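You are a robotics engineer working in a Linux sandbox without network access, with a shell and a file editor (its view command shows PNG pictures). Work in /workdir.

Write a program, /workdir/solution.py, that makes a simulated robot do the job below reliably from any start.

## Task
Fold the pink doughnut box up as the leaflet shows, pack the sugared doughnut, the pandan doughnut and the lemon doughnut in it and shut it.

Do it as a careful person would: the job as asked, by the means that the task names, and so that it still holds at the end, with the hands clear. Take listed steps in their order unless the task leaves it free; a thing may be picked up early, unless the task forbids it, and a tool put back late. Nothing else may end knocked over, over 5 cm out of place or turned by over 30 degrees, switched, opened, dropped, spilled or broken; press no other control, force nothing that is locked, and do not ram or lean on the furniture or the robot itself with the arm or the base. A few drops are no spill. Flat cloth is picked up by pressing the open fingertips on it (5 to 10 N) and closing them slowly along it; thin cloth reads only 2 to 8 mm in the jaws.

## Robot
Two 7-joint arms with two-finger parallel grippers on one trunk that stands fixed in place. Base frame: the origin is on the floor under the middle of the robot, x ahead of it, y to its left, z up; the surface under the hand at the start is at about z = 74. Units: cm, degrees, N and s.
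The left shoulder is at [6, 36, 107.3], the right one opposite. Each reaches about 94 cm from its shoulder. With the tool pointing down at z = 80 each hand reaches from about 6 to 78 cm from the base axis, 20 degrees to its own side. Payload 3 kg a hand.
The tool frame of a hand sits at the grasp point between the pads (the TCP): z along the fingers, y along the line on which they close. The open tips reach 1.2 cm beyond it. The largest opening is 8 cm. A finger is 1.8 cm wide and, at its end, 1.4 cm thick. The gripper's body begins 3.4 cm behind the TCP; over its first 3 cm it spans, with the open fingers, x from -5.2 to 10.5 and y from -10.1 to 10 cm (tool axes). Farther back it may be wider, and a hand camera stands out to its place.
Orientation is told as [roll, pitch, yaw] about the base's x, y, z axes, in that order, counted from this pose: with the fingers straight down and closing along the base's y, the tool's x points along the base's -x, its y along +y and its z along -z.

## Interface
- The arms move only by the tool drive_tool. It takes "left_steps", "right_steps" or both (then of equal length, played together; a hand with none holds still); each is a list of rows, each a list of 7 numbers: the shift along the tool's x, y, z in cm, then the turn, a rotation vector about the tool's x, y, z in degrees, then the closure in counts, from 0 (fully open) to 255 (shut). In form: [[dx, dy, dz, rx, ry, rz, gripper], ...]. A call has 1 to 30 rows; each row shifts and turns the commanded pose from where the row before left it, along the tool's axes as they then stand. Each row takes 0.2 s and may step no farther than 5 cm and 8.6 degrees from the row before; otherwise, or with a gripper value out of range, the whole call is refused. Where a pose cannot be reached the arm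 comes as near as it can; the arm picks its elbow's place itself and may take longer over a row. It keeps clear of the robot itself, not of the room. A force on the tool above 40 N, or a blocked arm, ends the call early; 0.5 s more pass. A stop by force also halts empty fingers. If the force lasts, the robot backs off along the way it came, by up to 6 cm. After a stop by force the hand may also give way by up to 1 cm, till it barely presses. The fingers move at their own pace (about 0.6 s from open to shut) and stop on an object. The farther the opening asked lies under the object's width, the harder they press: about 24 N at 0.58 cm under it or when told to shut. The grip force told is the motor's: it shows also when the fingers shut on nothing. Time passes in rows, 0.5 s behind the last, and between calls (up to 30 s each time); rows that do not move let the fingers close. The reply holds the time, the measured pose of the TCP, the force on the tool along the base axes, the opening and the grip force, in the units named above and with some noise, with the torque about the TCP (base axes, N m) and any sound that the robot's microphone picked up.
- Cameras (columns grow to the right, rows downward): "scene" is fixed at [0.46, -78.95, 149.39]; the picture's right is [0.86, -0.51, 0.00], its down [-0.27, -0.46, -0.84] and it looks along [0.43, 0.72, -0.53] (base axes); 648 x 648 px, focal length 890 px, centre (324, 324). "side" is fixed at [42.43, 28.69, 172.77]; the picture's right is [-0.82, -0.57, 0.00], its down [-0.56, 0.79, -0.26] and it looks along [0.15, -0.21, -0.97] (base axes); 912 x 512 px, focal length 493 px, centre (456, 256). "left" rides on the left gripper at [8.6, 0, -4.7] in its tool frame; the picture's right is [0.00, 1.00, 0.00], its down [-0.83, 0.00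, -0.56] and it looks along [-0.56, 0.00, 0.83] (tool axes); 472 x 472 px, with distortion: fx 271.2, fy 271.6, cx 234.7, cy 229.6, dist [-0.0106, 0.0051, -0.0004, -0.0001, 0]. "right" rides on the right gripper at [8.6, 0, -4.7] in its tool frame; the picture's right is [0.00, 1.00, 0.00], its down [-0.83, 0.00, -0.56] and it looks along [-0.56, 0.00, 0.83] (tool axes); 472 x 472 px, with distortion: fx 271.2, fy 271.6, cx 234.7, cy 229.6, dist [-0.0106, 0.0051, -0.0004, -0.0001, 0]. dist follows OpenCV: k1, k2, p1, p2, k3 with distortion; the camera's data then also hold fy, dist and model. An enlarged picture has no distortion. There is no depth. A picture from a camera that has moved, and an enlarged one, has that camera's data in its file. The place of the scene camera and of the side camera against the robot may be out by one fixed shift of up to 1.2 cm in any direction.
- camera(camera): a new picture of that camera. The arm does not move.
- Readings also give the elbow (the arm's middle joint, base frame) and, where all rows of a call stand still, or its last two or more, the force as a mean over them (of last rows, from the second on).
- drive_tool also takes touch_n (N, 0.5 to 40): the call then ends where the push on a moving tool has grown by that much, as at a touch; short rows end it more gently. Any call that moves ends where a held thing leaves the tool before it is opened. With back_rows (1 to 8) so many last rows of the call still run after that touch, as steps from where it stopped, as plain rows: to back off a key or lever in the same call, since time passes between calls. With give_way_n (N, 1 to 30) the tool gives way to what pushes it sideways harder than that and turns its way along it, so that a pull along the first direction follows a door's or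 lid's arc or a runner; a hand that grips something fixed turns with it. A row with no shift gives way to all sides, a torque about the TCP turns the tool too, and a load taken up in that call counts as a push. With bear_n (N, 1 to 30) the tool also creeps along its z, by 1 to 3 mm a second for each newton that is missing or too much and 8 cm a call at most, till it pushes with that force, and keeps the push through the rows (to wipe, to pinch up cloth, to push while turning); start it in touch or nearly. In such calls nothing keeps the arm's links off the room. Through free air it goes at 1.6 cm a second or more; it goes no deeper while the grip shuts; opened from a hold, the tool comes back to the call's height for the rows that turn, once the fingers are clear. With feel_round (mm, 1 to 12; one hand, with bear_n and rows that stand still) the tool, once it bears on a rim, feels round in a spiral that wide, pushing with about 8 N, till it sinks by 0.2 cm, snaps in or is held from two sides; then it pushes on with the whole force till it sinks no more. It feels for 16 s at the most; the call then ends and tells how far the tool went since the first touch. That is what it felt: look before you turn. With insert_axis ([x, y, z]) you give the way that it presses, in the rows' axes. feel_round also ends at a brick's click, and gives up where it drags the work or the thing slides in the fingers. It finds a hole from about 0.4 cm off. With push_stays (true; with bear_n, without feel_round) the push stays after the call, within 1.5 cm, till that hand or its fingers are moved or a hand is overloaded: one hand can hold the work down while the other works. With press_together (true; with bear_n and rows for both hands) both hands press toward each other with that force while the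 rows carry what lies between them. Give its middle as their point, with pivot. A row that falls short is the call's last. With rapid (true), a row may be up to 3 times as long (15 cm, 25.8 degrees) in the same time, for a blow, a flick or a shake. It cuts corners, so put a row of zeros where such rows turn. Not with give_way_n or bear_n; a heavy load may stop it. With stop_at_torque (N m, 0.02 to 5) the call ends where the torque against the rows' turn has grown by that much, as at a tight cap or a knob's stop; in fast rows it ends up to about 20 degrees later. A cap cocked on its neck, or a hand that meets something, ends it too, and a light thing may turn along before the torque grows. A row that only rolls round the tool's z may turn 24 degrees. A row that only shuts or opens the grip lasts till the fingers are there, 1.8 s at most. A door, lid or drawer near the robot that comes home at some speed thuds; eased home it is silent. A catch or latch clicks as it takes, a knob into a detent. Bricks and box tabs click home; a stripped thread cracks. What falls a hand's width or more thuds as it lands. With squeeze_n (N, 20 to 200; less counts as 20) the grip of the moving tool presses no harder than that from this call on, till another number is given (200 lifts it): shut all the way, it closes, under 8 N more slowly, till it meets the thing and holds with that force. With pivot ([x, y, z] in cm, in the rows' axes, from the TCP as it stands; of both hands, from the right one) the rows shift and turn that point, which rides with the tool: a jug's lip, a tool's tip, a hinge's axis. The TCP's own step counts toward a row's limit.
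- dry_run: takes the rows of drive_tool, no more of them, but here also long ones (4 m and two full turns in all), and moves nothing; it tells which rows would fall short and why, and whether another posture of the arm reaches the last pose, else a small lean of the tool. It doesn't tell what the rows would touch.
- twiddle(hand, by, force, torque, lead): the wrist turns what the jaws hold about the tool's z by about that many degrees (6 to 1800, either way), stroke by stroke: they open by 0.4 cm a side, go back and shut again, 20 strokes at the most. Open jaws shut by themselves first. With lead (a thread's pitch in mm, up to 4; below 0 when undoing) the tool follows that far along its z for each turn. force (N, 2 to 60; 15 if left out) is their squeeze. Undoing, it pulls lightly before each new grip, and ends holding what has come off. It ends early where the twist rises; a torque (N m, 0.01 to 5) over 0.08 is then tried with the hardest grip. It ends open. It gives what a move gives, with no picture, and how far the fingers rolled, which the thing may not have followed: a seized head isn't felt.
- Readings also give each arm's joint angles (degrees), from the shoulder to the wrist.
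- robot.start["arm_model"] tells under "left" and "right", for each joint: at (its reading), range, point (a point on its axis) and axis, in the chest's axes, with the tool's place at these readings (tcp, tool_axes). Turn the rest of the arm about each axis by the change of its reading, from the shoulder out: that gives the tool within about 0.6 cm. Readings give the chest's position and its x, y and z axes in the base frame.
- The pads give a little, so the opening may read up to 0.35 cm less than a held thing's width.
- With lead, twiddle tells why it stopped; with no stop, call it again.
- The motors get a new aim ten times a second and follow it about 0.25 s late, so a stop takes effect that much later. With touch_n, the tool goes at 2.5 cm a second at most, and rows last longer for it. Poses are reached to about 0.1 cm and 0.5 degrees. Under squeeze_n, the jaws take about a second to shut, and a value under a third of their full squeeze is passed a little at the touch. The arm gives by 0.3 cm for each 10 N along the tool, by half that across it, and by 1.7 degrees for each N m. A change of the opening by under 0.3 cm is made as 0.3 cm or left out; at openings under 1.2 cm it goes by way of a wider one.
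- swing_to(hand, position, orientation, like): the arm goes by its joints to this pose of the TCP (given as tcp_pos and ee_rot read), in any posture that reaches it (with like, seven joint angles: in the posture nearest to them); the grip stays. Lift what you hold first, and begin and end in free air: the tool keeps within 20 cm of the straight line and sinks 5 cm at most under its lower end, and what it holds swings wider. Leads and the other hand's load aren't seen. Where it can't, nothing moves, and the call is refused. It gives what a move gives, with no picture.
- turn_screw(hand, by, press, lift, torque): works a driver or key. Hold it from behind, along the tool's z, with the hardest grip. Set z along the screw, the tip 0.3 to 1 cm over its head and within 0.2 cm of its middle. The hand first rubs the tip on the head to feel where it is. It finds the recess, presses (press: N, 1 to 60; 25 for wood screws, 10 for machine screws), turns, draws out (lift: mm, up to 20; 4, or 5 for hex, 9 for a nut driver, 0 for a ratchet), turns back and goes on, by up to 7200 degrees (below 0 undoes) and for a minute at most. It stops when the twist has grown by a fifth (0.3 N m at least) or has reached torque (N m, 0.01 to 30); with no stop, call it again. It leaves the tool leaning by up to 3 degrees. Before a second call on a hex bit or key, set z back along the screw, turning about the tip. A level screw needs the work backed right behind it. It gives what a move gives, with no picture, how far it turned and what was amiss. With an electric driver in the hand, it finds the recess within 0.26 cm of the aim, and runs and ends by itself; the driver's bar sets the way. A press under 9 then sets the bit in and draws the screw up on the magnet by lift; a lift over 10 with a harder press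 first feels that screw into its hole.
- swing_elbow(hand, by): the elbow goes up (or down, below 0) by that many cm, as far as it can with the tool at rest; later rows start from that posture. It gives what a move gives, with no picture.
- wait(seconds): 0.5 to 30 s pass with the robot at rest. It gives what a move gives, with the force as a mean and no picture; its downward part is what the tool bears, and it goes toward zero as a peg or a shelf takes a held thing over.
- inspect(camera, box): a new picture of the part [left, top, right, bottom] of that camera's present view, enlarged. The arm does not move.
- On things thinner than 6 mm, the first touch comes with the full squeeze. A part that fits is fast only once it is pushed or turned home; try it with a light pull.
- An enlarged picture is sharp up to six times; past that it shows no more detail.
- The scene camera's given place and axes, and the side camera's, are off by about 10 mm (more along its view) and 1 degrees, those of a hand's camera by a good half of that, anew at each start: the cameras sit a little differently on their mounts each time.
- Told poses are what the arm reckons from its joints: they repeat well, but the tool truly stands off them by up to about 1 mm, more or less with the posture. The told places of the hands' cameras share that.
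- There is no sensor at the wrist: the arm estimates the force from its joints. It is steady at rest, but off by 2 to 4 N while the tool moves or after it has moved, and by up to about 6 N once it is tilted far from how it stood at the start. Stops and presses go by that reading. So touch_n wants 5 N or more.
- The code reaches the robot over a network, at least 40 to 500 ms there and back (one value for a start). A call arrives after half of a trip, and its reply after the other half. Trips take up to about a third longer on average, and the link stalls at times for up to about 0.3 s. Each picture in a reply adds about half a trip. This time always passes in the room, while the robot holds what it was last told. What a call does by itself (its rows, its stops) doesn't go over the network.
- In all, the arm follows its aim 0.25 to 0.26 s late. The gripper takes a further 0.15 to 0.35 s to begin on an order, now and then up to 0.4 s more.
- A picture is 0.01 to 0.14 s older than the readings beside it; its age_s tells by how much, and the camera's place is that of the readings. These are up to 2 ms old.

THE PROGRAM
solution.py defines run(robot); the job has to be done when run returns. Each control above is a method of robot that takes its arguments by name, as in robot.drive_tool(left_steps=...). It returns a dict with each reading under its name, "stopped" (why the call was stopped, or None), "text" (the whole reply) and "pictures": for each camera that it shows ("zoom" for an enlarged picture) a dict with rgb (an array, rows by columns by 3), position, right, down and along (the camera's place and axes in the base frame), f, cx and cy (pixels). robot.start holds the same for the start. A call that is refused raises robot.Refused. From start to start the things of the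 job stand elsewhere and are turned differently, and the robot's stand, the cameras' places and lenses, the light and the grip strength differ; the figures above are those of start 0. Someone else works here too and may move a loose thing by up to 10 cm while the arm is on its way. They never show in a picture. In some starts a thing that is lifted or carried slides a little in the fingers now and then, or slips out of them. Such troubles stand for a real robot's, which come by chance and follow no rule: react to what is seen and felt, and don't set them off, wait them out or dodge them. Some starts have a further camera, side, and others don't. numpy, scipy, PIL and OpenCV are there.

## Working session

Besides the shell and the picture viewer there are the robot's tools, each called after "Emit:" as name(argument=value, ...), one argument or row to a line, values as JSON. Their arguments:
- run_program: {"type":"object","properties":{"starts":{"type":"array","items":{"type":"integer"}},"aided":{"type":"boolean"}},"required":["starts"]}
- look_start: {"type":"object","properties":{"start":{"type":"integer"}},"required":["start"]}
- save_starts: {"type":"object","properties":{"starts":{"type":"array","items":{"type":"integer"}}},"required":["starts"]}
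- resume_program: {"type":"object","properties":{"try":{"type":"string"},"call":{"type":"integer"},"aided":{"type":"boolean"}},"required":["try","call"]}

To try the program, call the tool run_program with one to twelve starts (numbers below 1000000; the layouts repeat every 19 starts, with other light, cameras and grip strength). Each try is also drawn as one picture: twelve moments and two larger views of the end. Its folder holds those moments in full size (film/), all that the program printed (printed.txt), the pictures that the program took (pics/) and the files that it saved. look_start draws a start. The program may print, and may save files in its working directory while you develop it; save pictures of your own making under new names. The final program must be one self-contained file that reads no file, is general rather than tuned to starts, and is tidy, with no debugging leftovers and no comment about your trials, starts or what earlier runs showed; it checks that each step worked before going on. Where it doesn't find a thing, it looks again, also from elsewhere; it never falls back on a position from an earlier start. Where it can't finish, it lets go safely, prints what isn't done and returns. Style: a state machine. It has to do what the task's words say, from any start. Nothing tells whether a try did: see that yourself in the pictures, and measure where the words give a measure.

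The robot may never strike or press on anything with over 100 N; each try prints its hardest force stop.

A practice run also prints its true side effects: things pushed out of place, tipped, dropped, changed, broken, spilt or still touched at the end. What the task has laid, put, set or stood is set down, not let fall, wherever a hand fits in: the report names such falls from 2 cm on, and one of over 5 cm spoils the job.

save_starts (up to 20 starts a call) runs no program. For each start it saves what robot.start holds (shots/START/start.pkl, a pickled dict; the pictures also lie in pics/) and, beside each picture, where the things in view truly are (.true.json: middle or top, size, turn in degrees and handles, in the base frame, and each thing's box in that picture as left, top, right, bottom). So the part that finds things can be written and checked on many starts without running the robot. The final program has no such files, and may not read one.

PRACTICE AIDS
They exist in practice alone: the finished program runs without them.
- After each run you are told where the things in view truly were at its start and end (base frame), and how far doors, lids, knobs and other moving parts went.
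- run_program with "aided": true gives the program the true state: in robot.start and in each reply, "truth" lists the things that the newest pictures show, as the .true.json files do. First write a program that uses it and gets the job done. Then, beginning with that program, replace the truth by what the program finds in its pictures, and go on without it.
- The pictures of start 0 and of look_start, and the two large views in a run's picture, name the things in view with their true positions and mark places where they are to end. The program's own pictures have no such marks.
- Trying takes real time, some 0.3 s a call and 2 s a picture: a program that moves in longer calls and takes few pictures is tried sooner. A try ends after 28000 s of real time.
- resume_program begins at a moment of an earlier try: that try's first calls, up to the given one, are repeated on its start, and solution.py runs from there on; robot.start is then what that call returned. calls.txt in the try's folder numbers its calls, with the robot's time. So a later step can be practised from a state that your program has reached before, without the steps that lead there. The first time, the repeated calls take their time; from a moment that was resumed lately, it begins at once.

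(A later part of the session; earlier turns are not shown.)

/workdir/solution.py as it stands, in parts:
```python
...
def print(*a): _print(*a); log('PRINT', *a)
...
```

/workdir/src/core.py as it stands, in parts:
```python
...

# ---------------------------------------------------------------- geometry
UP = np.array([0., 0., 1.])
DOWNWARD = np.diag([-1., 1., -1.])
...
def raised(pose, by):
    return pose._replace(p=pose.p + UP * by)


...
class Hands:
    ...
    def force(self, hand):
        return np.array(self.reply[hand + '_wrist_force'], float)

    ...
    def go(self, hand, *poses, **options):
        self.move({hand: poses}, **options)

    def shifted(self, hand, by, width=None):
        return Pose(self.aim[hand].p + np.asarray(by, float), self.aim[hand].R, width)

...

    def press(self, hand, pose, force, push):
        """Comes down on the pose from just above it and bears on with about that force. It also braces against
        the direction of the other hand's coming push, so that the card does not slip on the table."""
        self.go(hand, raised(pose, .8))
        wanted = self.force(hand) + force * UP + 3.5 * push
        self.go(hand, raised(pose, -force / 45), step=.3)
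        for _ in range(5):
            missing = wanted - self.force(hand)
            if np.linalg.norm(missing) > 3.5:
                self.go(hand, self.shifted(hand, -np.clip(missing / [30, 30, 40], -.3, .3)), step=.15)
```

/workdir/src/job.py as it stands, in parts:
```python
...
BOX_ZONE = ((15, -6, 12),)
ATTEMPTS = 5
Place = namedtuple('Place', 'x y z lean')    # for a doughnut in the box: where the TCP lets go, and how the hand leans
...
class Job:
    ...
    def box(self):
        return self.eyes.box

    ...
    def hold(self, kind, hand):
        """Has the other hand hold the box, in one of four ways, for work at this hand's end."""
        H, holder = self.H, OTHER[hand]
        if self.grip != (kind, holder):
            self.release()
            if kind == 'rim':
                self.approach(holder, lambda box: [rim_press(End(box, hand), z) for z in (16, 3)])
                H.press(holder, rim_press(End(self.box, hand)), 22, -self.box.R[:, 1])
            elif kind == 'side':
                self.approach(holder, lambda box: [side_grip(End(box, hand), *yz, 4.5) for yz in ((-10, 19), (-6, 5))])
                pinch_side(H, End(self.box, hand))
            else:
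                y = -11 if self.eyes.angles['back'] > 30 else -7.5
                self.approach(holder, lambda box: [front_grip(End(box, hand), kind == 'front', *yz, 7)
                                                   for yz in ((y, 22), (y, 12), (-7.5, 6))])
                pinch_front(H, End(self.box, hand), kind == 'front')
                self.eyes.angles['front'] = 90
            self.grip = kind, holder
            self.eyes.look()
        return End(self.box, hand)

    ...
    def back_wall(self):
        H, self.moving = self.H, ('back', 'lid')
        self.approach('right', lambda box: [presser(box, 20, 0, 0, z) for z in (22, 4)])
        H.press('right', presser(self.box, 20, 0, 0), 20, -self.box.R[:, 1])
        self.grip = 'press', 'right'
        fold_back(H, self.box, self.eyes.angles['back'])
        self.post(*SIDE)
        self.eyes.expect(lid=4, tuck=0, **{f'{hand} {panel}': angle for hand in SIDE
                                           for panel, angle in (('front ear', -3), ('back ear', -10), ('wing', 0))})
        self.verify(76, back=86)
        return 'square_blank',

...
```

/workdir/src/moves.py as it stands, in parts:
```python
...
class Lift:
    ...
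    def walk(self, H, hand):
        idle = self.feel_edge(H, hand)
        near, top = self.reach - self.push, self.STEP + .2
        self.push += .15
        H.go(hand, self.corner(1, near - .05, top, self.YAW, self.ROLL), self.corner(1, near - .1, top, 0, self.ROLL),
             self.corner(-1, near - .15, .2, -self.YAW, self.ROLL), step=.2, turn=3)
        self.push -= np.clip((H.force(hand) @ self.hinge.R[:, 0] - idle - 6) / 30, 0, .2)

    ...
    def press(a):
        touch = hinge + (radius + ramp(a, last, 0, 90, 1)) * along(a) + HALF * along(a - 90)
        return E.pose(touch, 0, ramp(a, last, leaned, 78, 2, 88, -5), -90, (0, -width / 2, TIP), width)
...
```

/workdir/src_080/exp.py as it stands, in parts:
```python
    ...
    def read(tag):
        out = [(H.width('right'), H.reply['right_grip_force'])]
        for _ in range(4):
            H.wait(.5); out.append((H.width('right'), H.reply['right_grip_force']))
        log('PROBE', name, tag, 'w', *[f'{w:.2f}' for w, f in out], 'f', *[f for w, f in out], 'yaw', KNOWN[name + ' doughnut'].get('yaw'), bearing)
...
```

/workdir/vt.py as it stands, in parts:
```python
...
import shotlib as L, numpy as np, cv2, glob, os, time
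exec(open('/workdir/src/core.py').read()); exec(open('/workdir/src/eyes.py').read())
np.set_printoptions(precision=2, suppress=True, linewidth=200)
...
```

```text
truly, at the start (base frame, cm): pink doughnut box middle [43.2, 23.0, 74.1], turned -99.0 degrees; sugared doughnut middle [35.0, -21.2, 76.3], turned -118.0 degrees; pink doughnut box inside top [43.6, 23.0, 74.3], turned -99.0 degrees; pandan doughnut middle [42.8, -25.3, 76.3], turned -118.0 degrees; lemon doughnut middle [50.6, -29.3, 76.3], turned -118.0 degrees; pink doughnut box left lid wing middle [62.6, 32.1, 74.1], turned to 0.0 degrees (shut 90.0, open 0.0); pink doughnut box left back ear middle [54.0, 34.5, 74.1], turned to 0.0 degrees (shut 90.0, open 0.0); pink doughnut box lid middle [60.7, 20.2, 74.1], turned to -0.0 degrees (shut 90.0, open 0.0); pink doughnut box back wall middle [52.0, 21.6, 74.1], turned to -0.0 degrees (shut 90.0, open 0.0); pink doughnut box tuck flap middle [68.9, 18.8, 74.1], turned to -0.0 degrees (shut 90.0, open 0.0); serving board middle [42.8, -25.3, 74.6], turned -118.0 degrees; pink doughnut box left outer wall middle [45.5, 37.0, 74.1], turned to -0.0 degrees (shut 90.0, open 0.0); pink doughnut box left wall top middle [46.1, 40.5, 74.1], turned to 0.0 degrees (shut 90.0, open 0.0); pink doughnut box left inner wall middle [46.7, 44.0, 74.1], turned to 0.0 degrees (shut 90.0, open 0.0); pink doughnut box right lid wing middle [58.7, 8.2, 74.1], turned to 0.0 degrees (shut 90.0, open 0.0); leaflet middle [87.6, 21.4, 87.3], turned -89.0 degrees
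truly, at the end (base frame, cm): pink doughnut box middle [43.2, 23.1, 74.2], turned -99.0 degrees; sugared doughnut middle [35.0, -21.2, 76.3], turned -118.0 degrees; pink doughnut box inside top [43.6, 23.0, 74.3], turned -99.0 degrees; pandan doughnut middle [42.8, -25.3, 76.3], turned -118.0 degrees; lemon doughnut middle [50.6, -29.3, 76.3], turned -118.0 degrees; pink doughnut box left front ear middle [37.0, 37.2, 75.6], turned to 0.0 degrees (shut 90.0, open 0.0); pink doughnut box right inner wall middle [39.8, 2.1, 74.2], turned to -0.0 degrees (shut 90.0, open 0.0); pink doughnut box right front ear middle [32.9, 11.6, 75.6], turned to 0.0 degrees (shut 90.0, open 0.0); pink doughnut box right wall top middle [40.4, 5.6, 74.2], turned to -0.0 degrees (shut 90.0, open 0.0); pink doughnut box right outer wall middle [41.0, 9.1, 74.2], turned to 0.0 degrees (shut 90.0, open 0.0); pink doughnut box left inner wall middle [46.6, 44.0, 74.2], turned to -0.0 degrees (shut 90.0, open 0.0); pink doughnut box left wall top middle [46.1, 40.5, 74.2], turned to -0.0 degrees (shut 90.0, open 0.0); pink doughnut box left outer wall middle [45.5, 37.0, 74.2], turned to 0.0 degrees (shut 90.0, open 0.0); pink doughnut box right back ear middle [49.8, 8.8, 74.2], turned to 0.0 degrees (shut 90.0, open 0.0); pink doughnut box front wall middle [34.8, 24.4, 75.6], turned to 27.5 degrees (shut 90.0, open 0.0); pink doughnut box left back ear middle [54.0, 34.5, 74.2], turned to 0.0 degrees (shut 90.0, open 0.0)
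truly, parts that move: pink doughnut box left lid wing turns from 90 (shut) to 0 (open) degrees: 0 at the start, 0 to 0 on the way, 0 at the end; pink doughnut box left back ear turns from 90 (shut) to 0 (open) degrees: 0 at the start, 0 to 0 on the way, 0 at the end; pink doughnut box lid turns from 90 (shut) to 0 (open) degrees: -0 at the start, -0 to -0 on the way, 0 at the end; pink doughnut box back wall turns from 90 (shut) to 0 (open) degrees: -0 at the start, -0 to -0 on the way, -0 at the end; pink doughnut box tuck flap turns from 90 (shut) to 0 (open) degrees: -0 at the start, -0 to -0 on the way, -0 at the end; pink doughnut box left outer wall turns from 90 (shut) to 0 (open) degrees: -0 at the start, -0 to -0 on the way, 0 at the end; pink doughnut box left wall top turns from 90 (shut) to 0 (open) degrees: 0 at the start, 0 to 0 on the way, -0 at the end; pink doughnut box left inner wall turns from 90 (shut) to 0 (open) degrees: 0 at the start, 0 to 0 on the way, -0 at the end
RAISED after 0 failures

start 204: the program ran to its end; ended at 120 s after 74 calls; force stops 3, the hardest at 40 N; side effects: none; picture: runs/084_start204/film.png
truly, at the start (base frame, cm): pink doughnut box middle [47.8, 14.0, 74.1], turned -30.0 degrees; sugared doughnut middle [40.4, -28.7, 76.3], turned -26.0 degrees; pink doughnut box inside top [48.0, 14.3, 74.3], turned -30.0 degrees; pandan doughnut middle [44.2, -20.8, 76.3], turned -26.0 degrees; lemon doughnut middle [48.1, -12.9, 76.3], turned -26.0 degrees; pink doughnut box right back ear middle [63.4, 15.0, 74.1], turned to 0.0 degrees (shut 90.0, open 0.0); pink doughnut box right lid wing middle [67.2, 23.1, 74.1], turned to 0.0 degrees (shut 90.0, open 0.0); pink doughnut box right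 outer wall middle [60.0, 6.9, 74.1], turned to -0.0 degrees (shut 90.0, open 0.0); serving board middle [44.2, -20.8, 74.6], turned -26.0 degrees; pink doughnut box right wall top middle [63.1, 5.1, 74.1], turned to 0.0 degrees (shut 90.0, open 0.0); pink doughnut box right inner wall middle [66.1, 3.3, 74.1], turned to 0.0 degrees (shut 90.0, open 0.0); pink doughnut box back wall middle [52.3, 21.7, 74.1], turned to -0.0 degrees (shut 90.0, open 0.0); pink doughnut box lid middle [56.7, 29.2, 74.1], turned to -0.0 degrees (shut 90.0, open 0.0); leaflet middle [92.3, 20.6, 87.3], turned -86.0 degrees; pink doughnut box right front ear middle [54.6, -0.1, 74.1], turned to -0.0 degrees (shut 90.0, open 0.0); pink doughnut box tuck flap middle [61.0, 36.5, 74.1], turned to -0.0 degrees (shut 90.0, open 0.0)
truly, at the end (base frame, cm): pink doughnut box middle [47.8, 14.5, 74.2], turned -29.0 degrees; sugared doughnut middle [40.4, -28.7, 76.3], turned -26.0 degrees; pink doughnut box inside top [48.0, 14.9, 74.3], turned -29.0 degrees; pandan doughnut middle [44.2, -20.8, 76.3], turned -26.0 degrees; lemon doughnut middle [48.1, -12.9, 76.3], turned -26.0 degrees; pink doughnut box left lid wing middle [45.8, 35.9, 74.2], turned to 0.1 degrees (shut 90.0, open 0.0); pink doughnut box left back ear middle [40.7, 28.5, 74.2], turned to 0.2 degrees (shut 90.0, open 0.0); pink doughnut box front wall middle [43.7, 7.1, 75.7], turned to 27.8 degrees (shut 90.0, open 0.0); pink doughnut box right front ear middle [55.1, 0.9, 75.6], turned to -0.0 degrees (shut 90.0, open 0.0); serving board middle [44.2, -20.8, 74.6], turned -26.0 degrees; pink doughnut box lid middle [56.3, 30.0, 74.2], turned to 0.0 degrees (shut 90.0, open 0.0); pink doughnut box left outer wall middle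 [35.5, 21.4, 74.2], turned to 0.1 degrees (shut 90.0, open 0.0); pink doughnut box left wall top middle [32.3, 23.1, 74.2], turned to -0.0 degrees (shut 90.0, open 0.0); pink doughnut box back wall middle [52.1, 22.3, 74.2], turned to -0.0 degrees (shut 90.0, open 0.0); pink doughnut box left inner wall middle [29.2, 24.8, 74.2], turned to -0.0 degrees (shut 90.0, open 0.0); pink doughnut box tuck flap middle [60.4, 37.3, 74.2], turned to -0.0 degrees (shut 90.0, open 0.0)
truly, parts that move: pink doughnut box right back ear turns from 90 (shut) to 0 (open) degrees: 0 at the start, 0 to 0.4 on the way, 0.4 at the end; pink doughnut box right lid wing turns from 90 (shut) to 0 (open) degrees: 0 at the start, 0 to 0.1 on the way, 0.1 at the end; pink doughnut box right outer wall turns from 90 (shut) to 0 (open) degrees: -0 at the start, -0 to 0.3 on the way, 0.2 at the end; pink doughnut box right wall top turns from 90 (shut) to 0 (open) degrees: 0 at the start, 0 to 0 on the way, -0 at the end; pink doughnut box right inner wall turns from 90 (shut) to 0 (open) degrees: 0 at the start, 0 to 0 on the way, 0 at the end; pink doughnut box back wall turns from 90 (shut) to 0 (open) degrees: -0 at the start, -0 to 2.6 on the way, -0 at the end; pink doughnut box lid turns from 90 (shut) to 0 (open) degrees: -0 at the start, -0 to -0 on the way, 0 at the end; pink doughnut box right front ear turns from 90 (shut) to 0 (open) degrees: -0 at the start, -0 to -0 on the way, -0 at the end
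raise_front: the panel "front" stands at 7 degrees
RAISED after 1 failures

start 205: the program ran to its end; ended at 102 s after 71 calls; force stops 1, the hardest at 40 N; side effects: none; picture: runs/084_start205/film.png
truly, at the start (base frame, cm): pink doughnut box middle [48.1, 13.5, 74.1], turned -71.0 degrees; sugared doughnut middle [54.5, -24.4, 76.3], turned -102.0 degrees; pink doughnut box inside top [48.5, 13.7, 74.3], turned -71.0 degrees; pandan doughnut middle [63.1, -26.2, 76.3], turned -102.0 degrees; lemon doughnut middle [71.7, -28.0, 76.3], turned -102.0 degrees; serving board middle [63.1, -26.2, 74.6], turned -102.0 degrees; pink doughnut box lid middle [64.8, 19.3, 74.1], turned to -0.0 degrees (shut 90.0, open 0.0); pink doughnut box back wall middle [56.5, 16.5, 74.1], turned to -0.0 degrees (shut 90.0, open 0.0); pink doughnut box right inner wall middle [55.1, -6.5, 74.1], turned to 0.0 degrees (shut 90.0, open 0.0); pink doughnut box right lid wing middle [68.8, 7.9, 74.1], turned to 0.0 degrees (shut 90.0, open 0.0); pink doughnut box right back ear middle [60.7, 4.1, 74.1], turned to 0.0 degrees (shut 90.0, open 0.0); pink doughnut box tuck flap middle [72.7, 22.1, 74.1], turned to -0.0 degrees (shut 90.0, open 0.0); pink doughnut box right wall top middle [53.9, -3.2, 74.1], turned to 0.0 degrees (shut 90.0, open 0.0); pink doughnut box right front ear middle [44.1, -1.6, 74.1], turned to -0.0 degrees (shut 90.0, open 0.0); pink doughnut box left lid wing middle [60.8, 30.8, 74.1], turned to 0.0 degrees (shut 90.0, open 0.0); pink doughnut box left back ear middle [52.1, 28.7, 74.1], turned to 0.0 degrees (shut 90.0, open 0.0)
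truly, at the end (base frame, cm): pink doughnut box middle [48.3, 13.7, 74.2], turned -70.0 degrees; sugared doughnut middle [54.5, -24.4, 76.3], turned -102.0 degrees; pink doughnut box inside top [48.6, 13.9, 74.3], turned -70.0 degrees; pandan doughnut middle [63.1, -26.2, 76.3], turned -102.0 degrees; lemon doughnut middle [71.7, -28.0, 76.3], turned -102.0 degrees; pink doughnut box right front ear middle [44.7, -1.3, 75.5], turned to 0.0 degrees (shut 90.0, open 0.0); pink doughnut box left inner wall middle [41.2, 33.7, 74.2], turned to -0.0 degrees (shut 90.0, open 0.0); pink doughnut box left wall top middle [42.3, 30.4, 74.2], turned to -0.0 degrees (shut 90.0, open 0.0); pink doughnut box left outer wall middle [43.5, 27.0, 74.2], turned to 0.1 degrees (shut 90.0, open 0.0); pink doughnut box left front ear middle [36.0, 23.2, 75.5], turned to 0.0 degrees (shut 90.0, open 0.0); pink doughnut box left back ear middle [52.2, 28.9, 74.2], turned to 0.1 degrees (shut 90.0, open 0.0); pink doughnut box right wall top middle [54.2, -2.9, 74.2], turned to -0.0 degrees (shut 90.0, open 0.0); pink doughnut box right inner wall middle [55.4, -6.3, 74.2], turned to -0.0 degrees (shut 90.0, open 0.0); pink doughnut box right outer wall middle [53.0, 0.4, 74.2], turned to 0.0 degrees (shut 90.0, open 0.0); pink doughnut box front wall middle [40.2, 10.9, 75.6], turned to 26.4 degrees (shut 90.0, open 0.0); pink doughnut box left lid wing middle [60.8, 31.0, 74.2], turned to 0.1 degrees (shut 90.0, open 0.0)
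truly, parts that move: pink doughnut box lid turns from 90 (shut) to 0 (open) degrees: -0 at the start, -0 to -0 on the way, 0 at the end; pink doughnut box back wall turns from 90 (shut) to 0 (open) degrees: -0 at the start, -0 to -0 on the way, -0 at the end; pink doughnut box right inner wall turns from 90 (shut) to 0 (open) degrees: 0 at the start, 0 to 0 on the way, -0 at the end; pink doughnut box right lid wing turns from 90 (shut) to 0 (open) degrees: 0 at the start, 0 to 0.1 on the way, 0.1 at the end; pink doughnut box right back ear turns from 90 (shut) to 0 (open) degrees: 0 at the start, 0 to 0.1 on the way, 0.1 at the end; pink doughnut box tuck flap turns from 90 (shut) to 0 (open) degrees: -0 at the start, -0 to -0 on the way, -0 at the end; pink doughnut box right wall top turns from 90 (shut) to 0 (open) degrees: 0 at the start, 0 to 0 on the way, -0 at the end; pink doughnut box right front ear turns from 90 (shut) to 0 (open) degrees: -0 at the start, -0 to -0 on the way, 0 at the end
raise_front: the panel "front" stands at 0 degrees
RAISED after 1 failures

start 208: the program ran to its end; ended at 59 s after 39 calls; force stops 0; side effects: none; picture: runs/084_start208/film.png
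truly, at the start (base frame, cm): pink doughnut box middle [50.6, 24.2, 74.1], turned -56.0 degrees; sugared doughnut middle [51.1, -20.0, 76.3], turned -26.0 degrees; pink doughnut box inside top [50.9, 24.4, 74.3], turned -56.0 degrees; pandan doughnut middle [54.9, -12.1, 76.3], turned -26.0 degrees; lemon doughnut middle [58.7, -4.1, 76.3], turned -26.0 degrees; serving board middle [54.9, -12.1, 74.6], turned -26.0 degrees; pink doughnut box back wall middle [58.0, 29.2, 74.1], turned to -0.0 degrees (shut 90.0, open 0.0); pink doughnut box left outer wall middle [42.8, 35.9, 74.1], turned to -0.0 degrees (shut 90.0, open 0.0); pink doughnut box front wall middle [43.2, 19.3, 74.1], turned to 0.0 degrees (shut 90.0, open 0.0); pink doughnut box left back ear middle [50.7, 39.9, 74.1], turned to 0.0 degrees (shut 90.0, open 0.0); pink doughnut box left front ear middle [36.1, 30.1, 74.1], turned to -0.0 degrees (shut 90.0, open 0.0); pink doughnut box left wall top middle [40.8, 38.9, 74.1], turned to 0.0 degrees (shut 90.0, open 0.0); pink doughnut box lid middle [65.3, 34.0, 74.1], turned to -0.0 degrees (shut 90.0, open 0.0); pink doughnut box left inner wall middle [38.8, 41.8, 74.1], turned to 0.0 degrees (shut 90.0, open 0.0); pink doughnut box left lid wing middle [58.5, 44.1, 74.1], turned to 0.0 degrees (shut 90.0, open 0.0); pink doughnut box right inner wall middle [62.4, 6.6, 74.1], turned to 0.0 degrees (shut 90.0, open 0.0)
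truly, at the end (base frame, cm): pink doughnut box middle [50.6, 24.3, 74.2], turned -56.0 degrees; sugared doughnut middle [51.1, -20.0, 76.3], turned -26.0 degrees; pink doughnut box inside top [50.9, 24.5, 74.3], turned -56.0 degrees; pandan doughnut middle [54.9, -12.1, 76.3], turned -26.0 degrees; lemon doughnut middle [58.7, -4.1, 76.3], turned -26.0 degrees; pink doughnut box right front ear middle [50.9, 8.8, 75.5], turned to 0.0 degrees (shut 90.0, open 0.0); pink doughnut box left inner wall middle [38.7, 41.8, 74.2], turned to -0.0 degrees (shut 90.0, open 0.0); pink doughnut box left wall top middle [40.7, 38.9, 74.2], turned to -0.0 degrees (shut 90.0, open 0.0); pink doughnut box left back ear middle [50.6, 40.0, 74.2], turned to 0.0 degrees (shut 90.0, open 0.0); pink doughnut box left outer wall middle [42.7, 36.0, 74.2], turned to 0.0 degrees (shut 90.0, open 0.0); pink doughnut box front wall middle [43.5, 19.5, 75.6], turned to 26.1 degrees (shut 90.0, open 0.0); pink doughnut box left lid wing middle [58.4, 44.2, 74.2], turned to 0.0 degrees (shut 90.0, open 0.0); pink doughnut box left front ear middle [36.3, 30.3, 75.5], turned to 0.0 degrees (shut 90.0, open 0.0); pink doughnut box right outer wall middle [58.5, 12.6, 74.2], turned to 0.0 degrees (shut 90.0, open 0.0); pink doughnut box right wall top middle [60.5, 9.7, 74.2], turned to -0.0 degrees (shut 90.0, open 0.0); serving board middle [54.9, -12.1, 74.6], turned -26.0 degrees
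truly, parts that move: pink doughnut box back wall turns from 90 (shut) to 0 (open) degrees: -0 at the start, -0 to -0 on the way, -0 at the end; pink doughnut box left outer wall turns from 90 (shut) to 0 (open) degrees: -0 at the start, -0 to -0 on the way, 0 at the end; pink doughnut box front wall turns from 90 (shut) to 0 (open) degrees: 0 at the start, 0 to 57.8 on the way, 26.1 at the end; pink doughnut box left back ear turns from 90 (shut) to 0 (open) degrees: 0 at the start, 0 to 0 on the way, 0 at the end; pink doughnut box left front ear turns from 90 (shut) to 0 (open) degrees: -0 at the start, -0 to -0 on the way, 0 at the end; pink doughnut box left wall top turns from 90 (shut) to 0 (open) degrees: 0 at the start, 0 to 0 on the way, -0 at the end; pink doughnut box lid turns from 90 (shut) to 0 (open) degrees: -0 at the start, -0 to -0 on the way, 0 at the end; pink doughnut box left inner wall turns from 90 (shut) to 0 (open) degrees: 0 at the start, 0 to 0 on the way, -0 at the end
RAISED after 0 failures
```

```bash
cd /workdir; python3 - <<'E'
p='src/core.py'; s=open(p).read()
head='''"""Folds the pink doughnut box, packs the three doughnuts in it and shuts it.

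Geometry and Hands   poses in the box's own frame, cut into rows for the arms
View and Eyes        a model of the hinged panels, fitted to the hands' pictures; doughnuts are found as rings
hand movements       one function for each fold; card springs back, so each crease is bent far over and held
Job                  the state machine: front and back wall, ears, side walls, wings, tuck flap, doughnuts, lid

Units are cm, degrees, N and s. The box's frame lies under the middle of its base, with x along it and y to the lid.
"""
import re
from collections import Counter, namedtuple
from contextlib import suppress

import cv2
import numpy as np
from scipy.spatial.transform import Rotation
'''
s=head+s[s.index('\n# ---------------------------------------------------------------- geometry'):]
a=s.index('    def press(self, hand, pose, force, push):')
s=s[:a]+'''    def press(self, hand, pose, force, push=np.zeros(3)):
        """Comes down on the pose from just above it and bears on with about that force. Given the direction of
        the other hand's coming push, it also braces against that, so that the card does not slip on the table."""
        self.go(hand, raised(pose, .8))
        wanted = self.force(hand) + force * UP + 3.5 * push
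        self.go(hand, raised(pose, -force / 45), step=.3)
        for _ in range(5):
            missing = (wanted - self.force(hand)) * (1 if push.any() else UP)
            if np.linalg.norm(missing) > 3.5:
                self.go(hand, self.shifted(hand, -np.clip(missing / [30, 30, 40], -.3, .3)), step=.15)
'''
open(p,'w').write(s)
p='src/job.py'; s=open(p).read()
s=s.replace(", 22, -self.box.R[:, 1])",", 22)").replace(", 20, -self.box.R[:, 1])",", 20)").replace("ATTEMPTS = 5","ATTEMPTS = 7")
open(p,'w').write(s)
E
./build.sh core.py eyes.py moves.py job.py; python3 -m pyflakes solution.py 2>&1 | head; grep -n "least_squares" solution.py; awk 'length>120' solution.py | wc -l; awk '{ if (length>m) m=length } END {print m}' solution.py; wc solution.py; diff src_080/job.py src/job.py
python3 - <<'E'
import ast,re,collections
s=open('/workdir/solution.py').read(); t=ast.parse(s)
names=collections.Counter(re.findall(r'[A-Za-z_]\w*',s))
for n in ast.walk(t):
    if isinstance(n,(ast.FunctionDef,ast.ClassDef)) and names[n.name]<2: print('unused',n.name)
    if isinstance(n,ast.FunctionDef):
        used={m.id for m in ast.walk(n) if isinstance(m,ast.Name) and isinstance(m.ctx,ast.Load)}
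        stored={m.id for m in ast.walk(n) if isinstance(m,ast.Name) and isinstance(m.ctx,ast.Store)}|{a.arg for a in n.args.args}
        for u in stored-used-{'_','self'}: print('unused local',n.name,u)
for n in t.body:
    if isinstance(n,ast.Assign):
        for m in ast.walk(n.targets[0]):
            if isinstance(m,ast.Name) and names[m.id]<2: print('unused const',m.id)
E
```

```text
python3.13: No module named pyflakes
14
135
 1416  8368 66678 solution.py
8c8
< ATTEMPTS = 5
---
> ATTEMPTS = 7
305c305
<         self.H.press(OTHER[hand], presser(self.box, *spot), 24)
---
>         self.H.press(OTHER[hand], presser(self.box, *spot), 24, self.box.R[:, 1])
```

```bash
cd /workdir; rm -rf src_085; cp -r src src_085; cp solution.py solution_085.py
```

```text
(no output)
```

Emit:
run_program(
  starts=[381,383,384,391,392,396,397,380,382,387,389,394],
)

```text
start 381: the program ran to its end; ended at 1450 s after 629 calls; force stops 0; side effects: none; picture: runs/085_start381/film.png
truly, at the start (base frame, cm): pink doughnut box middle [45.2, 28.8, 74.1], turned -116.0 degrees; sugared doughnut middle [43.1, -13.2, 76.3], turned 177.0 degrees; pink doughnut box inside top [45.6, 28.6, 74.3], turned -116.0 degrees; pandan doughnut middle [42.6, -22.0, 76.3], turned 177.0 degrees; lemon doughnut middle [42.1, -30.7, 76.3], turned 177.0 degrees; serving board middle [42.6, -22.0, 74.6], turned 177.0 degrees; pink doughnut box back wall middle [53.3, 24.9, 74.1], turned to -0.0 degrees (shut 90.0, open 0.0); pink doughnut box lid middle [61.1, 21.1, 74.1], turned to -0.0 degrees (shut 90.0, open 0.0); pink doughnut box right back ear middle [47.5, 13.2, 74.1], turned to 0.0 degrees (shut 90.0, open 0.0); pink doughnut box right lid wing middle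 [55.9, 10.2, 74.1], turned to 0.0 degrees (shut 90.0, open 0.0); pink doughnut box right outer wall middle [39.1, 16.1, 74.1], turned to -0.0 degrees (shut 90.0, open 0.0); pink doughnut box left back ear middle [58.8, 36.7, 74.1], turned to 0.0 degrees (shut 90.0, open 0.0); pink doughnut box right wall top middle [37.5, 12.8, 74.1], turned to 0.0 degrees (shut 90.0, open 0.0); pink doughnut box front wall middle [37.2, 32.6, 74.1], turned to 0.0 degrees (shut 90.0, open 0.0); pink doughnut box left lid wing middle [66.4, 32.0, 74.1], turned to 0.0 degrees (shut 90.0, open 0.0); pink doughnut box tuck flap middle [68.7, 17.4, 74.1], turned to -0.0 degrees (shut 90.0, open 0.0)
truly, at the end (base frame, cm): pink doughnut box middle [50.5, 23.9, 74.1], turned -90.0 degrees; sugared doughnut middle [51.7, 23.9, 75.4], turned 179.0 degrees; pink doughnut box inside top [50.9, 23.9, 74.3], turned -90.0 degrees; pandan doughnut middle [48.4, 28.1, 75.4], turned 178.0 degrees; lemon doughnut middle [48.6, 19.7, 75.4], turned 179.0 degrees; pink doughnut box left wall top middle [50.4, 34.4, 80.7], turned to 88.8 degrees (shut 90.0, open 0.0); pink doughnut box right wall top middle [50.5, 13.4, 80.7], turned to 82.7 degrees (shut 90.0, open 0.0); pink doughnut box left front ear middle [47.2, 34.4, 77.3], turned to 89.5 degrees (shut 90.0, open 0.0); pink doughnut box left lid wing middle [50.5, 33.6, 78.0], turned to 91.6 degrees (shut 90.0, open 0.0); pink doughnut box left outer wall middle [50.4, 34.8, 77.4], turned to 89.6 degrees (shut 90.0, open 0.0); pink doughnut box right lid wing middle [50.6, 14.3, 78.0], turned to 91.4 degrees (shut 90.0, open 0.0); pink doughnut box left inner wall middle [50.4, 34.1, 77.5], turned to 90.6 degrees (shut 90.0, open 0.0); pink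 doughnut box right outer wall middle [50.5, 13.1, 77.4], turned to 89.6 degrees (shut 90.0, open 0.0); pink doughnut box right inner wall middle [50.5, 13.8, 77.5], turned to 96.6 degrees (shut 90.0, open 0.0); pink doughnut box left back ear middle [53.5, 34.5, 77.2], turned to 89.5 degrees (shut 90.0, open 0.0); pink doughnut box right back ear middle [53.6, 13.4, 77.2], turned to 89.5 degrees (shut 90.0, open 0.0)
truly, parts that move: pink doughnut box back wall turns from 90 (shut) to 0 (open) degrees: -0 at the start, -0 to 146.7 on the way, 91.2 at the end; pink doughnut box lid turns from 90 (shut) to 0 (open) degrees: -0 at the start, -71.5 to 91.2 on the way, 91.2 at the end; pink doughnut box right back ear turns from 90 (shut) to 0 (open) degrees: 0 at the start, -25.4 to 127.3 on the way, 89.5 at the end; pink doughnut box right lid wing turns from 90 (shut) to 0 (open) degrees: 0 at the start, 0 to 153.2 on the way, 91.4 at the end; pink doughnut box right outer wall turns from 90 (shut) to 0 (open) degrees: -0 at the start, -0.5 to 90.4 on the way, 89.6 at the end; pink doughnut box left back ear turns from 90 (shut) to 0 (open) degrees: 0 at the start, -25.4 to 139.7 on the way, 89.5 at the end; pink doughnut box right wall top turns from 90 (shut) to 0 (open) degrees: 0 at the start, -0.6 to 99.2 on the way, 82.7 at the end; pink doughnut box front wall turns from 90 (shut) to 0 (open) degrees: 0 at the start, 0 to 145.4 on the way, 89.2 at the end
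side_wall left: the panel "left outer" stands at 51 degrees
side_wall right: the panel "right outer" stands at 50 degrees
The box is folded, packed and shut.

start 383: the program ran to its end; ended at 1152 s after 474 calls; force stops 3, the hardest at 40 N; side effects: none; picture: runs/085_start383/film.png
truly, at the start (base frame, cm): pink doughnut box middle [46.8, 15.1, 74.1], turned -56.0 degrees; sugared doughnut middle [38.3, -23.2, 76.3], turned -63.0 degrees; pink doughnut box inside top [47.2, 15.3, 74.3], turned -56.0 degrees; pandan doughnut middle [46.1, -19.2, 76.3], turned -63.0 degrees; lemon doughnut middle [53.9, -15.2, 76.3], turned -63.0 degrees; serving board middle [46.1, -19.2, 74.6], turned -63.0 degrees; pink doughnut box lid middle [61.4, 25.0, 74.1], turned to -0.0 degrees (shut 90.0, open 0.0); pink doughnut box back wall middle [54.2, 20.1, 74.1], turned to -0.0 degrees (shut 90.0, open 0.0); pink doughnut box tuck flap middle [68.4, 29.7, 74.1], turned to -0.0 degrees (shut 90.0, open 0.0); pink doughnut box left lid wing middle [54.6, 35.0, 74.1], turned to 0.0 degrees (shut 90.0, open 0.0); yellow t-shirt middle [72.0, -42.1, 77.6], its own corners (two of the hem, then the upper outer ends) [[80.0, -42.2, 74.2], [72.8, -43.2, 74.2], [67.3, -32.9, 74.1], [77.5, -50.5, 74.1]], the middle of its top edge [63.7, -40.8, 74.5], 19% lying open; pink doughnut box left back ear middle [46.8, 30.8, 74.1], turned to 0.0 degrees (shut 90.0, open 0.0); pink doughnut box right lid wing middle [68.2, 15.0, 74.1], turned to 0.0 degrees (shut 90.0, open 0.0); pink doughnut box right inner wall middle [58.7, -2.4, 74.1], turned to 0.0 degrees (shut 90.0, open 0.0); pink doughnut box right back ear middle [61.4, 9.3, 74.1], turned to 0.0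 degrees (shut 90.0, open 0.0); leaflet middle [88.6, 24.8, 87.3], turned -81.0 degrees
truly, at the end (base frame, cm): pink doughnut box middle [49.8, 20.1, 74.1], turned -92.0 degrees; sugared doughnut middle [51.4, 19.9, 75.4], turned -66.0 degrees; pink doughnut box inside top [50.2, 20.1, 74.3], turned -92.0 degrees; pandan doughnut middle [47.9, 24.1, 75.4], turned -66.0 degrees; lemon doughnut middle [47.7, 16.0, 75.4], turned -66.0 degrees; pink doughnut box right wall top middle [49.5, 9.6, 80.7], turned to 80.9 degrees (shut 90.0, open 0.0); pink doughnut box left wall top middle [50.1, 30.7, 80.7], turned to 81.5 degrees (shut 90.0, open 0.0); pink doughnut box left front ear middle [46.9, 30.7, 77.3], turned to 89.5 degrees (shut 90.0, open 0.0); pink doughnut box right front ear middle [46.3, 9.7, 77.3], turned to 89.6 degrees (shut 90.0, open 0.0); pink doughnut box right lid wing middle [49.6, 10.5, 78.0], turned to 92.2 degrees (shut 90.0, open 0.0); pink doughnut box left lid wing middle [50.2, 29.7, 78.0], turned to 92.4 degrees (shut 90.0, open 0.0); pink doughnut box right outer wall middle [49.5, 9.3, 77.4], turned to 89.6 degrees (shut 90.0, open 0.0); pink doughnut box left outer wall middle [50.1, 31.0, 77.4], turned to 89.6 degrees (shut 90.0, open 0.0); pink doughnut box right inner wall middle [49.5, 10.0, 77.6], turned to 98.4 degrees (shut 90.0, open 0.0); pink doughnut box left inner wall middle [50.1, 30.3, 77.6], turned to 97.8 degrees (shut 90.0, open 0.0); pink doughnut box right back ear middle [52.5, 9.5, 77.2], turned to 89.5 degrees (shut 90.0, open 0.0)
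truly, parts that move: pink doughnut box lid turns from 90 (shut) to 0 (open) degrees: -0 at the start, -70.8 to 91.2 on the way, 91.2 at the end; pink doughnut box back wall turns from 90 (shut) to 0 (open) degrees: -0 at the start, -0 to 147.6 on the way, 91.2 at the end; pink doughnut box tuck flap turns from 90 (shut) to 0 (open) degrees: -0 at the start, -1.8 to 126.7 on the way, 88.4 at the end; pink doughnut box left lid wing turns from 90 (shut) to 0 (open) degrees: 0 at the start, 0 to 154.6 on the way, 92.4 at the end; pink doughnut box left back ear turns from 90 (shut) to 0 (open) degrees: 0 at the start, -27.8 to 137.9 on the way, 89.5 at the end; pink doughnut box right lid wing turns from 90 (shut) to 0 (open) degrees: 0 at the start, 0 to 154.4 on the way, 92.2 at the end; pink doughnut box right inner wall turns from 90 (shut) to 0 (open) degrees: 0 at the start, 0 to 109.9 on the way, 98.4 at the end; pink doughnut box right back ear turns from 90 (shut) to 0 (open) degrees: 0 at the start, -27.8 to 127.3 on the way, 89.5 at the end
raise_front: the panel "front" stands at 1 degrees
raise_front: the panel "front" stands at 1 degrees
The box is folded, packed and shut.

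start 384: the program ran to its end; ended at 1133 s after 467 calls; force stops 0; side effects: none; picture: runs/085_start384/film.png
truly, at the start (base frame, cm): pink doughnut box middle [41.5, 20.3, 74.1], turned -73.0 degrees; sugared doughnut middle [37.2, -8.0, 76.3], turned -122.0 degrees; pink doughnut box inside top [41.9, 20.4, 74.3], turned -73.0 degrees; pandan doughnut middle [44.7, -12.6, 76.3], turned -122.0 degrees; lemon doughnut middle [52.2, -17.3, 76.3], turned -122.0 degrees; serving board middle [44.7, -12.6, 74.6], turned -122.0 degrees; pink doughnut box left lid wing middle [54.9, 37.0, 74.1], turned to 0.0 degrees (shut 90.0, open 0.0); pink doughnut box right inner wall middle [47.7, 0.0, 74.1], turned to 0.0 degrees (shut 90.0, open 0.0); pink doughnut box left back ear middle [46.1, 35.3, 74.1], turned to 0.0 degrees (shut 90.0, open 0.0); pink doughnut box lid middle [58.4, 25.4, 74.1], turned to -0.0 degrees (shut 90.0, open 0.0); pink doughnut box right wall top middle [46.7, 3.4, 74.1], turned to 0.0 degrees (shut 90.0, open 0.0); pink doughnut box back wall middle [50.1, 22.9, 74.1], turned to -0.0 degrees (shut 90.0, open 0.0); yellow t-shirt middle [72.0, -32.1, 77.6], its own corners (two of the hem, then the upper outer ends) [[80.0, -32.2, 74.2], [72.7, -33.2, 74.2], [67.3, -22.9, 74.1], [77.5, -40.5, 74.1]], the middle of its top edge [63.7, -30.8, 74.5], 19% lying open; pink doughnut box tuck flap middle [66.4, 27.8, 74.1], turned to -0.0 degrees (shut 90.0, open 0.0); pink doughnut box left outer wall middle [37.4, 33.8, 74.1], turned to -0.0 degrees (shut 90.0, open 0.0); pink doughnut box left wall top middle [36.4, 37.2, 74.1], turned to 0.0 degrees (shut 90.0, open 0.0)
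truly, at the end (base frame, cm): pink doughnut box middle [49.2, 20.2, 74.1], turned -90.0 degrees; sugared doughnut middle [51.0, 20.1, 75.4], turned -121.0 degrees; pink doughnut box inside top [49.6, 20.2, 74.3], turned -90.0 degrees; pandan doughnut middle [47.3, 24.3, 75.4], turned -121.0 degrees; lemon doughnut middle [47.3, 16.0, 75.4], turned -122.0 degrees; pink doughnut box left wall top middle [49.2, 30.7, 80.7], turned to 82.3 degrees (shut 90.0, open 0.0); pink doughnut box right wall top middle [49.2, 9.7, 80.7], turned to 81.9 degrees (shut 90.0, open 0.0); pink doughnut box left front ear middle [46.0, 30.7, 77.3], turned to 89.5 degrees (shut 90.0, open 0.0); pink doughnut box left lid wing middle [49.3, 29.8, 78.0], turned to 91.2 degrees (shut 90.0, open 0.0); pink doughnut box right front ear middle [46.0, 9.7, 77.3], turned to 89.6 degrees (shut 90.0, open 0.0); pink doughnut box left outer wall middle [49.2, 31.0, 77.4], turned to 89.6 degrees (shut 90.0, open 0.0); pink doughnut box right lid wing middle [49.3, 10.5, 78.0], turned to 90.8 degrees (shut 90.0, open 0.0); pink doughnut box left inner wall middle [49.2, 30.3, 77.5], turned to 97.0 degrees (shut 90.0, open 0.0); pink doughnut box right outer wall middle [49.2, 9.3, 77.4], turned to 89.6 degrees (shut 90.0, open 0.0); pink doughnut box right inner wall middle [49.2, 10.1, 77.5], turned to 97.4 degrees (shut 90.0, open 0.0); pink doughnut box left back ear middle [52.2, 30.7, 77.2], turned to 89.5 degrees (shut 90.0, open 0.0)
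truly, parts that move: pink doughnut box left lid wing turns from 90 (shut) to 0 (open) degrees: 0 at the start, 0 to 152.7 on the way, 91.2 at the end; pink doughnut box right inner wall turns from 90 (shut) to 0 (open) degrees: 0 at the start, 0 to 107 on the way, 97.4 at the end; pink doughnut box left back ear turns from 90 (shut) to 0 (open) degrees: 0 at the start, -25.8 to 138.1 on the way, 89.5 at the end; pink doughnut box lid turns from 90 (shut) to 0 (open) degrees: -0 at the start, -71.1 to 91.2 on the way, 91.2 at the end; pink doughnut box right wall top turns from 90 (shut) to 0 (open) degrees: 0 at the start, -0.6 to 99.4 on the way, 81.9 at the end; pink doughnut box back wall turns from 90 (shut) to 0 (open) degrees: -0 at the start, -0 to 146.8 on the way, 91.2 at the end; pink doughnut box tuck flap turns from 90 (shut) to 0 (open) degrees: -0 at the start, -1.8 to 126.4 on the way, 88.5 at the end; pink doughnut box left outer wall turns from 90 (shut) to 0 (open) degrees: -0 at the start, -0 to 90.4 on the way, 89.6 at the end
pack pandan: the pandan doughnut is not in the box
The box is folded, packed and shut.

start 391: the program ran to its end; ended at 1164 s after 433 calls; force stops 0; side effects: none; picture: runs/085_start391/film.png
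truly, at the start (base frame, cm): pink doughnut box middle [55.9, 30.4, 74.1], turned -14.0 degrees; sugared doughnut middle [64.5, 3.4, 76.3], turned 148.0 degrees; pink doughnut box inside top [56.0, 30.8, 74.3], turned -14.0 degrees; pandan doughnut middle [59.8, -4.0, 76.3], turned 148.0 degrees; lemon doughnut middle [55.1, -11.5, 76.3], turned 148.0 degrees; pink doughnut box left front ear middle [41.2, 25.0, 74.1], turned to -0.0 degrees (shut 90.0, open 0.0); pink doughnut box left outer wall middle [42.2, 33.8, 74.1], turned to -0.0 degrees (shut 90.0, open 0.0); pink doughnut box left wall top middle [38.7, 34.7, 74.1], turned to -0.0 degrees (shut 90.0, open 0.0); pink doughnut box front wall middle [53.8, 21.8, 74.1], turned to 0.0 degrees (shut 90.0, open 0.0); serving board middle [59.8, -4.0, 74.6], turned 148.0 degrees; pink doughnut box left inner wall middle [35.3, 35.5, 74.1], turned to -0.0 degrees (shut 90.0, open 0.0); pink doughnut box left back ear middle [45.4, 42.0, 74.1], turned to 0.0 degrees (shut 90.0, open 0.0); pink doughnut box back wall middle [58.0, 39.1, 74.1], turned to -0.0 degrees (shut 90.0, open 0.0); pink doughnut box right front ear middle [66.4, 18.8, 74.1], turned to -0.0 degrees (shut 90.0, open 0.0); pink doughnut box left lid wing middle [48.4, 50.5, 74.1], turned to 0.0 degrees (shut 90.0, open 0.0); pink doughnut box right outer wall middle [69.6, 27.0, 74.1], turned to -0.0 degrees (shut 90.0, open 0.0)
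truly, at the end (base frame, cm): pink doughnut box middle [50.0, 26.3, 74.1], turned -89.0 degrees; sugared doughnut middle [51.5, 26.2, 75.4], turned 168.0 degrees; pink doughnut box inside top [50.4, 26.4, 74.3], turned -89.0 degrees; pandan doughnut middle [48.0, 30.4, 75.4], turned 147.0 degrees; lemon doughnut middle [48.0, 22.1, 75.4], turned 146.0 degrees; pink doughnut box left wall top middle [49.7, 36.9, 80.7], turned to 81.5 degrees (shut 90.0, open 0.0); pink doughnut box right wall top middle [50.2, 15.8, 80.7], turned to 80.6 degrees (shut 90.0, open 0.0); pink doughnut box left lid wing middle [49.8, 36.0, 78.1], turned to 91.7 degrees (shut 90.0, open 0.0); pink doughnut box left front ear middle [46.6, 36.8, 77.3], turned to 89.5 degrees (shut 90.0, open 0.0); pink doughnut box right front ear middle [47.0, 15.8, 77.3], turned to 89.5 degrees (shut 90.0, open 0.0); pink doughnut box right lid wing middle [50.3, 16.7, 78.1], turned to 91.8 degrees (shut 90.0, open 0.0); pink doughnut box left outer wall middle [49.7, 37.2, 77.4], turned to 89.6 degrees (shut 90.0, open 0.0); pink doughnut box left inner wall middle [49.7, 36.5, 77.6], turned to 97.8 degrees (shut 90.0, open 0.0); pink doughnut box right outer wall middle [50.2, 15.5, 77.4], turned to 89.6 degrees (shut 90.0, open 0.0); pink doughnut box right inner wall middle [50.2, 16.2, 77.6], turned to 98.7 degrees (shut 90.0, open 0.0); pink doughnut box left back ear middle [52.8, 36.9, 77.2], turned to 89.5 degrees (shut 90.0, open 0.0)
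truly, parts that move: pink doughnut box left front ear turns from 90 (shut) to 0 (open) degrees: -0 at the start, -17 to 155.5 on the way, 89.5 at the end; pink doughnut box left outer wall turns from 90 (shut) to 0 (open) degrees: -0 at the start, -0 to 90.4 on the way, 89.6 at the end; pink doughnut box left wall top turns from 90 (shut) to 0 (open) degrees: -0 at the start, -0 to 99 on the way, 81.5 at the end; pink doughnut box front wall turns from 90 (shut) to 0 (open) degrees: 0 at the start, 0 to 143.9 on the way, 89.2 at the end; pink doughnut box left inner wall turns from 90 (shut) to 0 (open) degrees: -0 at the start, -0 to 111.6 on the way, 97.8 at the end; pink doughnut box left back ear turns from 90 (shut) to 0 (open) degrees: 0 at the start, -25.2 to 136.6 on the way, 89.5 at the end; pink doughnut box back wall turns from 90 (shut) to 0 (open) degrees: -0 at the start, -0 to 146.6 on the way, 91.2 at the end; pink doughnut box right front ear turns from 90 (shut) to 0 (open) degrees: -0 at the start, -17 to 156.1 on the way, 89.5 at the end
The box is folded, packed and shut.

start 392: the program ran to its end; ended at 1081 s after 415 calls; force stops 0; side effects: none; picture: runs/085_start392/film.png
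truly, at the start (base frame, cm): pink doughnut box middle [43.5, 17.6, 74.1], turned -135.0 degrees; sugared doughnut middle [46.6, -13.6, 76.3], turned -122.0 degrees; pink doughnut box inside top [43.8, 17.4, 74.3], turned -135.0 degrees; pandan doughnut middle [54.1, -18.4, 76.3], turned -122.0 degrees; lemon doughnut middle [61.5, -23.1, 76.3], turned -122.0 degrees; pink doughnut box left outer wall middle [53.4, 27.6, 74.1], turned to -0.0 degrees (shut 90.0, open 0.0); pink doughnut box left wall top middle [56.0, 30.2, 74.1], turned to 0.0 degrees (shut 90.0, open 0.0); pink doughnut box left back ear middle [58.9, 20.7, 74.1], turned to 0.0 degrees (shut 90.0, open 0.0); pink doughnut box left inner wall middle [58.4, 32.7, 74.1], turned to 0.0 degrees (shut 90.0, open 0.0); serving board middle [54.1, -18.4, 74.6], turned -122.0 degrees; pink doughnut box left front ear middle [46.4, 33.0, 74.1], turned to -0.0 degrees (shut 90.0, open 0.0); pink doughnut box left lid wing middle [64.5, 13.7, 74.1], turned to 0.0 degrees (shut 90.0, open 0.0); pink doughnut box back wall middle [49.8, 11.3, 74.1], turned to -0.0 degrees (shut 90.0, open 0.0); pink doughnut box front wall middle [37.2, 23.9, 74.1], turned to 0.0 degrees (shut 90.0, open 0.0); pink doughnut box lid middle [56.0, 5.2, 74.1], turned to -0.0 degrees (shut 90.0, open 0.0); leaflet middle [86.9, 24.1, 87.3], turned -94.0 degrees
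truly, at the end (base frame, cm): pink doughnut box middle [50.2, 23.1, 74.1], turned -89.0 degrees; sugared doughnut middle [51.6, 23.2, 75.4], turned -121.0 degrees; pink doughnut box inside top [50.6, 23.1, 74.3], turned -89.0 degrees; pandan doughnut middle [48.0, 27.3, 75.4], turned -121.0 degrees; pink doughnut box left wall top middle [50.0, 33.6, 80.7], turned to 81.6 degrees (shut 90.0, open 0.0); pink doughnut box right wall top middle [50.4, 12.6, 80.6], turned to 90.7 degrees (shut 90.0, open 0.0); pink doughnut box left lid wing middle [50.1, 32.7, 78.0], turned to 91.5 degrees (shut 90.0, open 0.0); pink doughnut box left front ear middle [46.8, 33.6, 77.3], turned to 89.5 degrees (shut 90.0, open 0.0); pink doughnut box right front ear middle [47.2, 12.5, 77.3], turned to 89.5 degrees (shut 90.0, open 0.0); pink doughnut box left outer wall middle [50.0, 34.0, 77.4], turned to 89.6 degrees (shut 90.0, open 0.0); pink doughnut box right lid wing middle [50.4, 13.5, 78.0], turned to 91.9 degrees (shut 90.0, open 0.0); pink doughnut box left inner wall middle [50.0, 33.2, 77.6], turned to 97.7 degrees (shut 90.0, open 0.0); pink doughnut box right outer wall middle [50.4, 12.3, 77.4], turned to 89.6 degrees (shut 90.0, open 0.0); pink doughnut box right inner wall middle [50.4, 13.0, 77.4], turned to 88.7 degrees (shut 90.0, open 0.0); pink doughnut box left back ear middle [53.1, 33.7, 77.2], turned to 89.5 degrees (shut 90.0, open 0.0); pink doughnut box right back ear middle [53.4, 12.6, 77.2], turned to 89.5 degrees (shut 90.0, open 0.0)
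truly, parts that move: pink doughnut box left outer wall turns from 90 (shut) to 0 (open) degrees: -0 at the start, -0 to 90.4 on the way, 89.6 at the end; pink doughnut box left wall top turns from 90 (shut) to 0 (open) degrees: 0 at the start, 0 to 99.2 on the way, 81.6 at the end; pink doughnut box left back ear turns from 90 (shut) to 0 (open) degrees: 0 at the start, -23.6 to 136.9 on the way, 89.5 at the end; pink doughnut box left inner wall turns from 90 (shut) to 0 (open) degrees: 0 at the start, 0 to 110.2 on the way, 97.7 at the end; pink doughnut box left front ear turns from 90 (shut) to 0 (open) degrees: -0 at the start, -24.9 to 156.1 on the way, 89.5 at the end; pink doughnut box left lid wing turns from 90 (shut) to 0 (open) degrees: 0 at the start, 0 to 153.3 on the way, 91.5 at the end; pink doughnut box back wall turns from 90 (shut) to 0 (open) degrees: -0 at the start, -0 to 146.1 on the way, 91.2 at the end; pink doughnut box front wall turns from 90 (shut) to 0 (open) degrees: 0 at the start, 0 to 145.4 on the way, 89.2 at the end
The box is folded, packed and shut.

start 396: the program ran to its end; ended at 1177 s after 456 calls; force stops 0; side effects: none; picture: runs/085_start396/film.png
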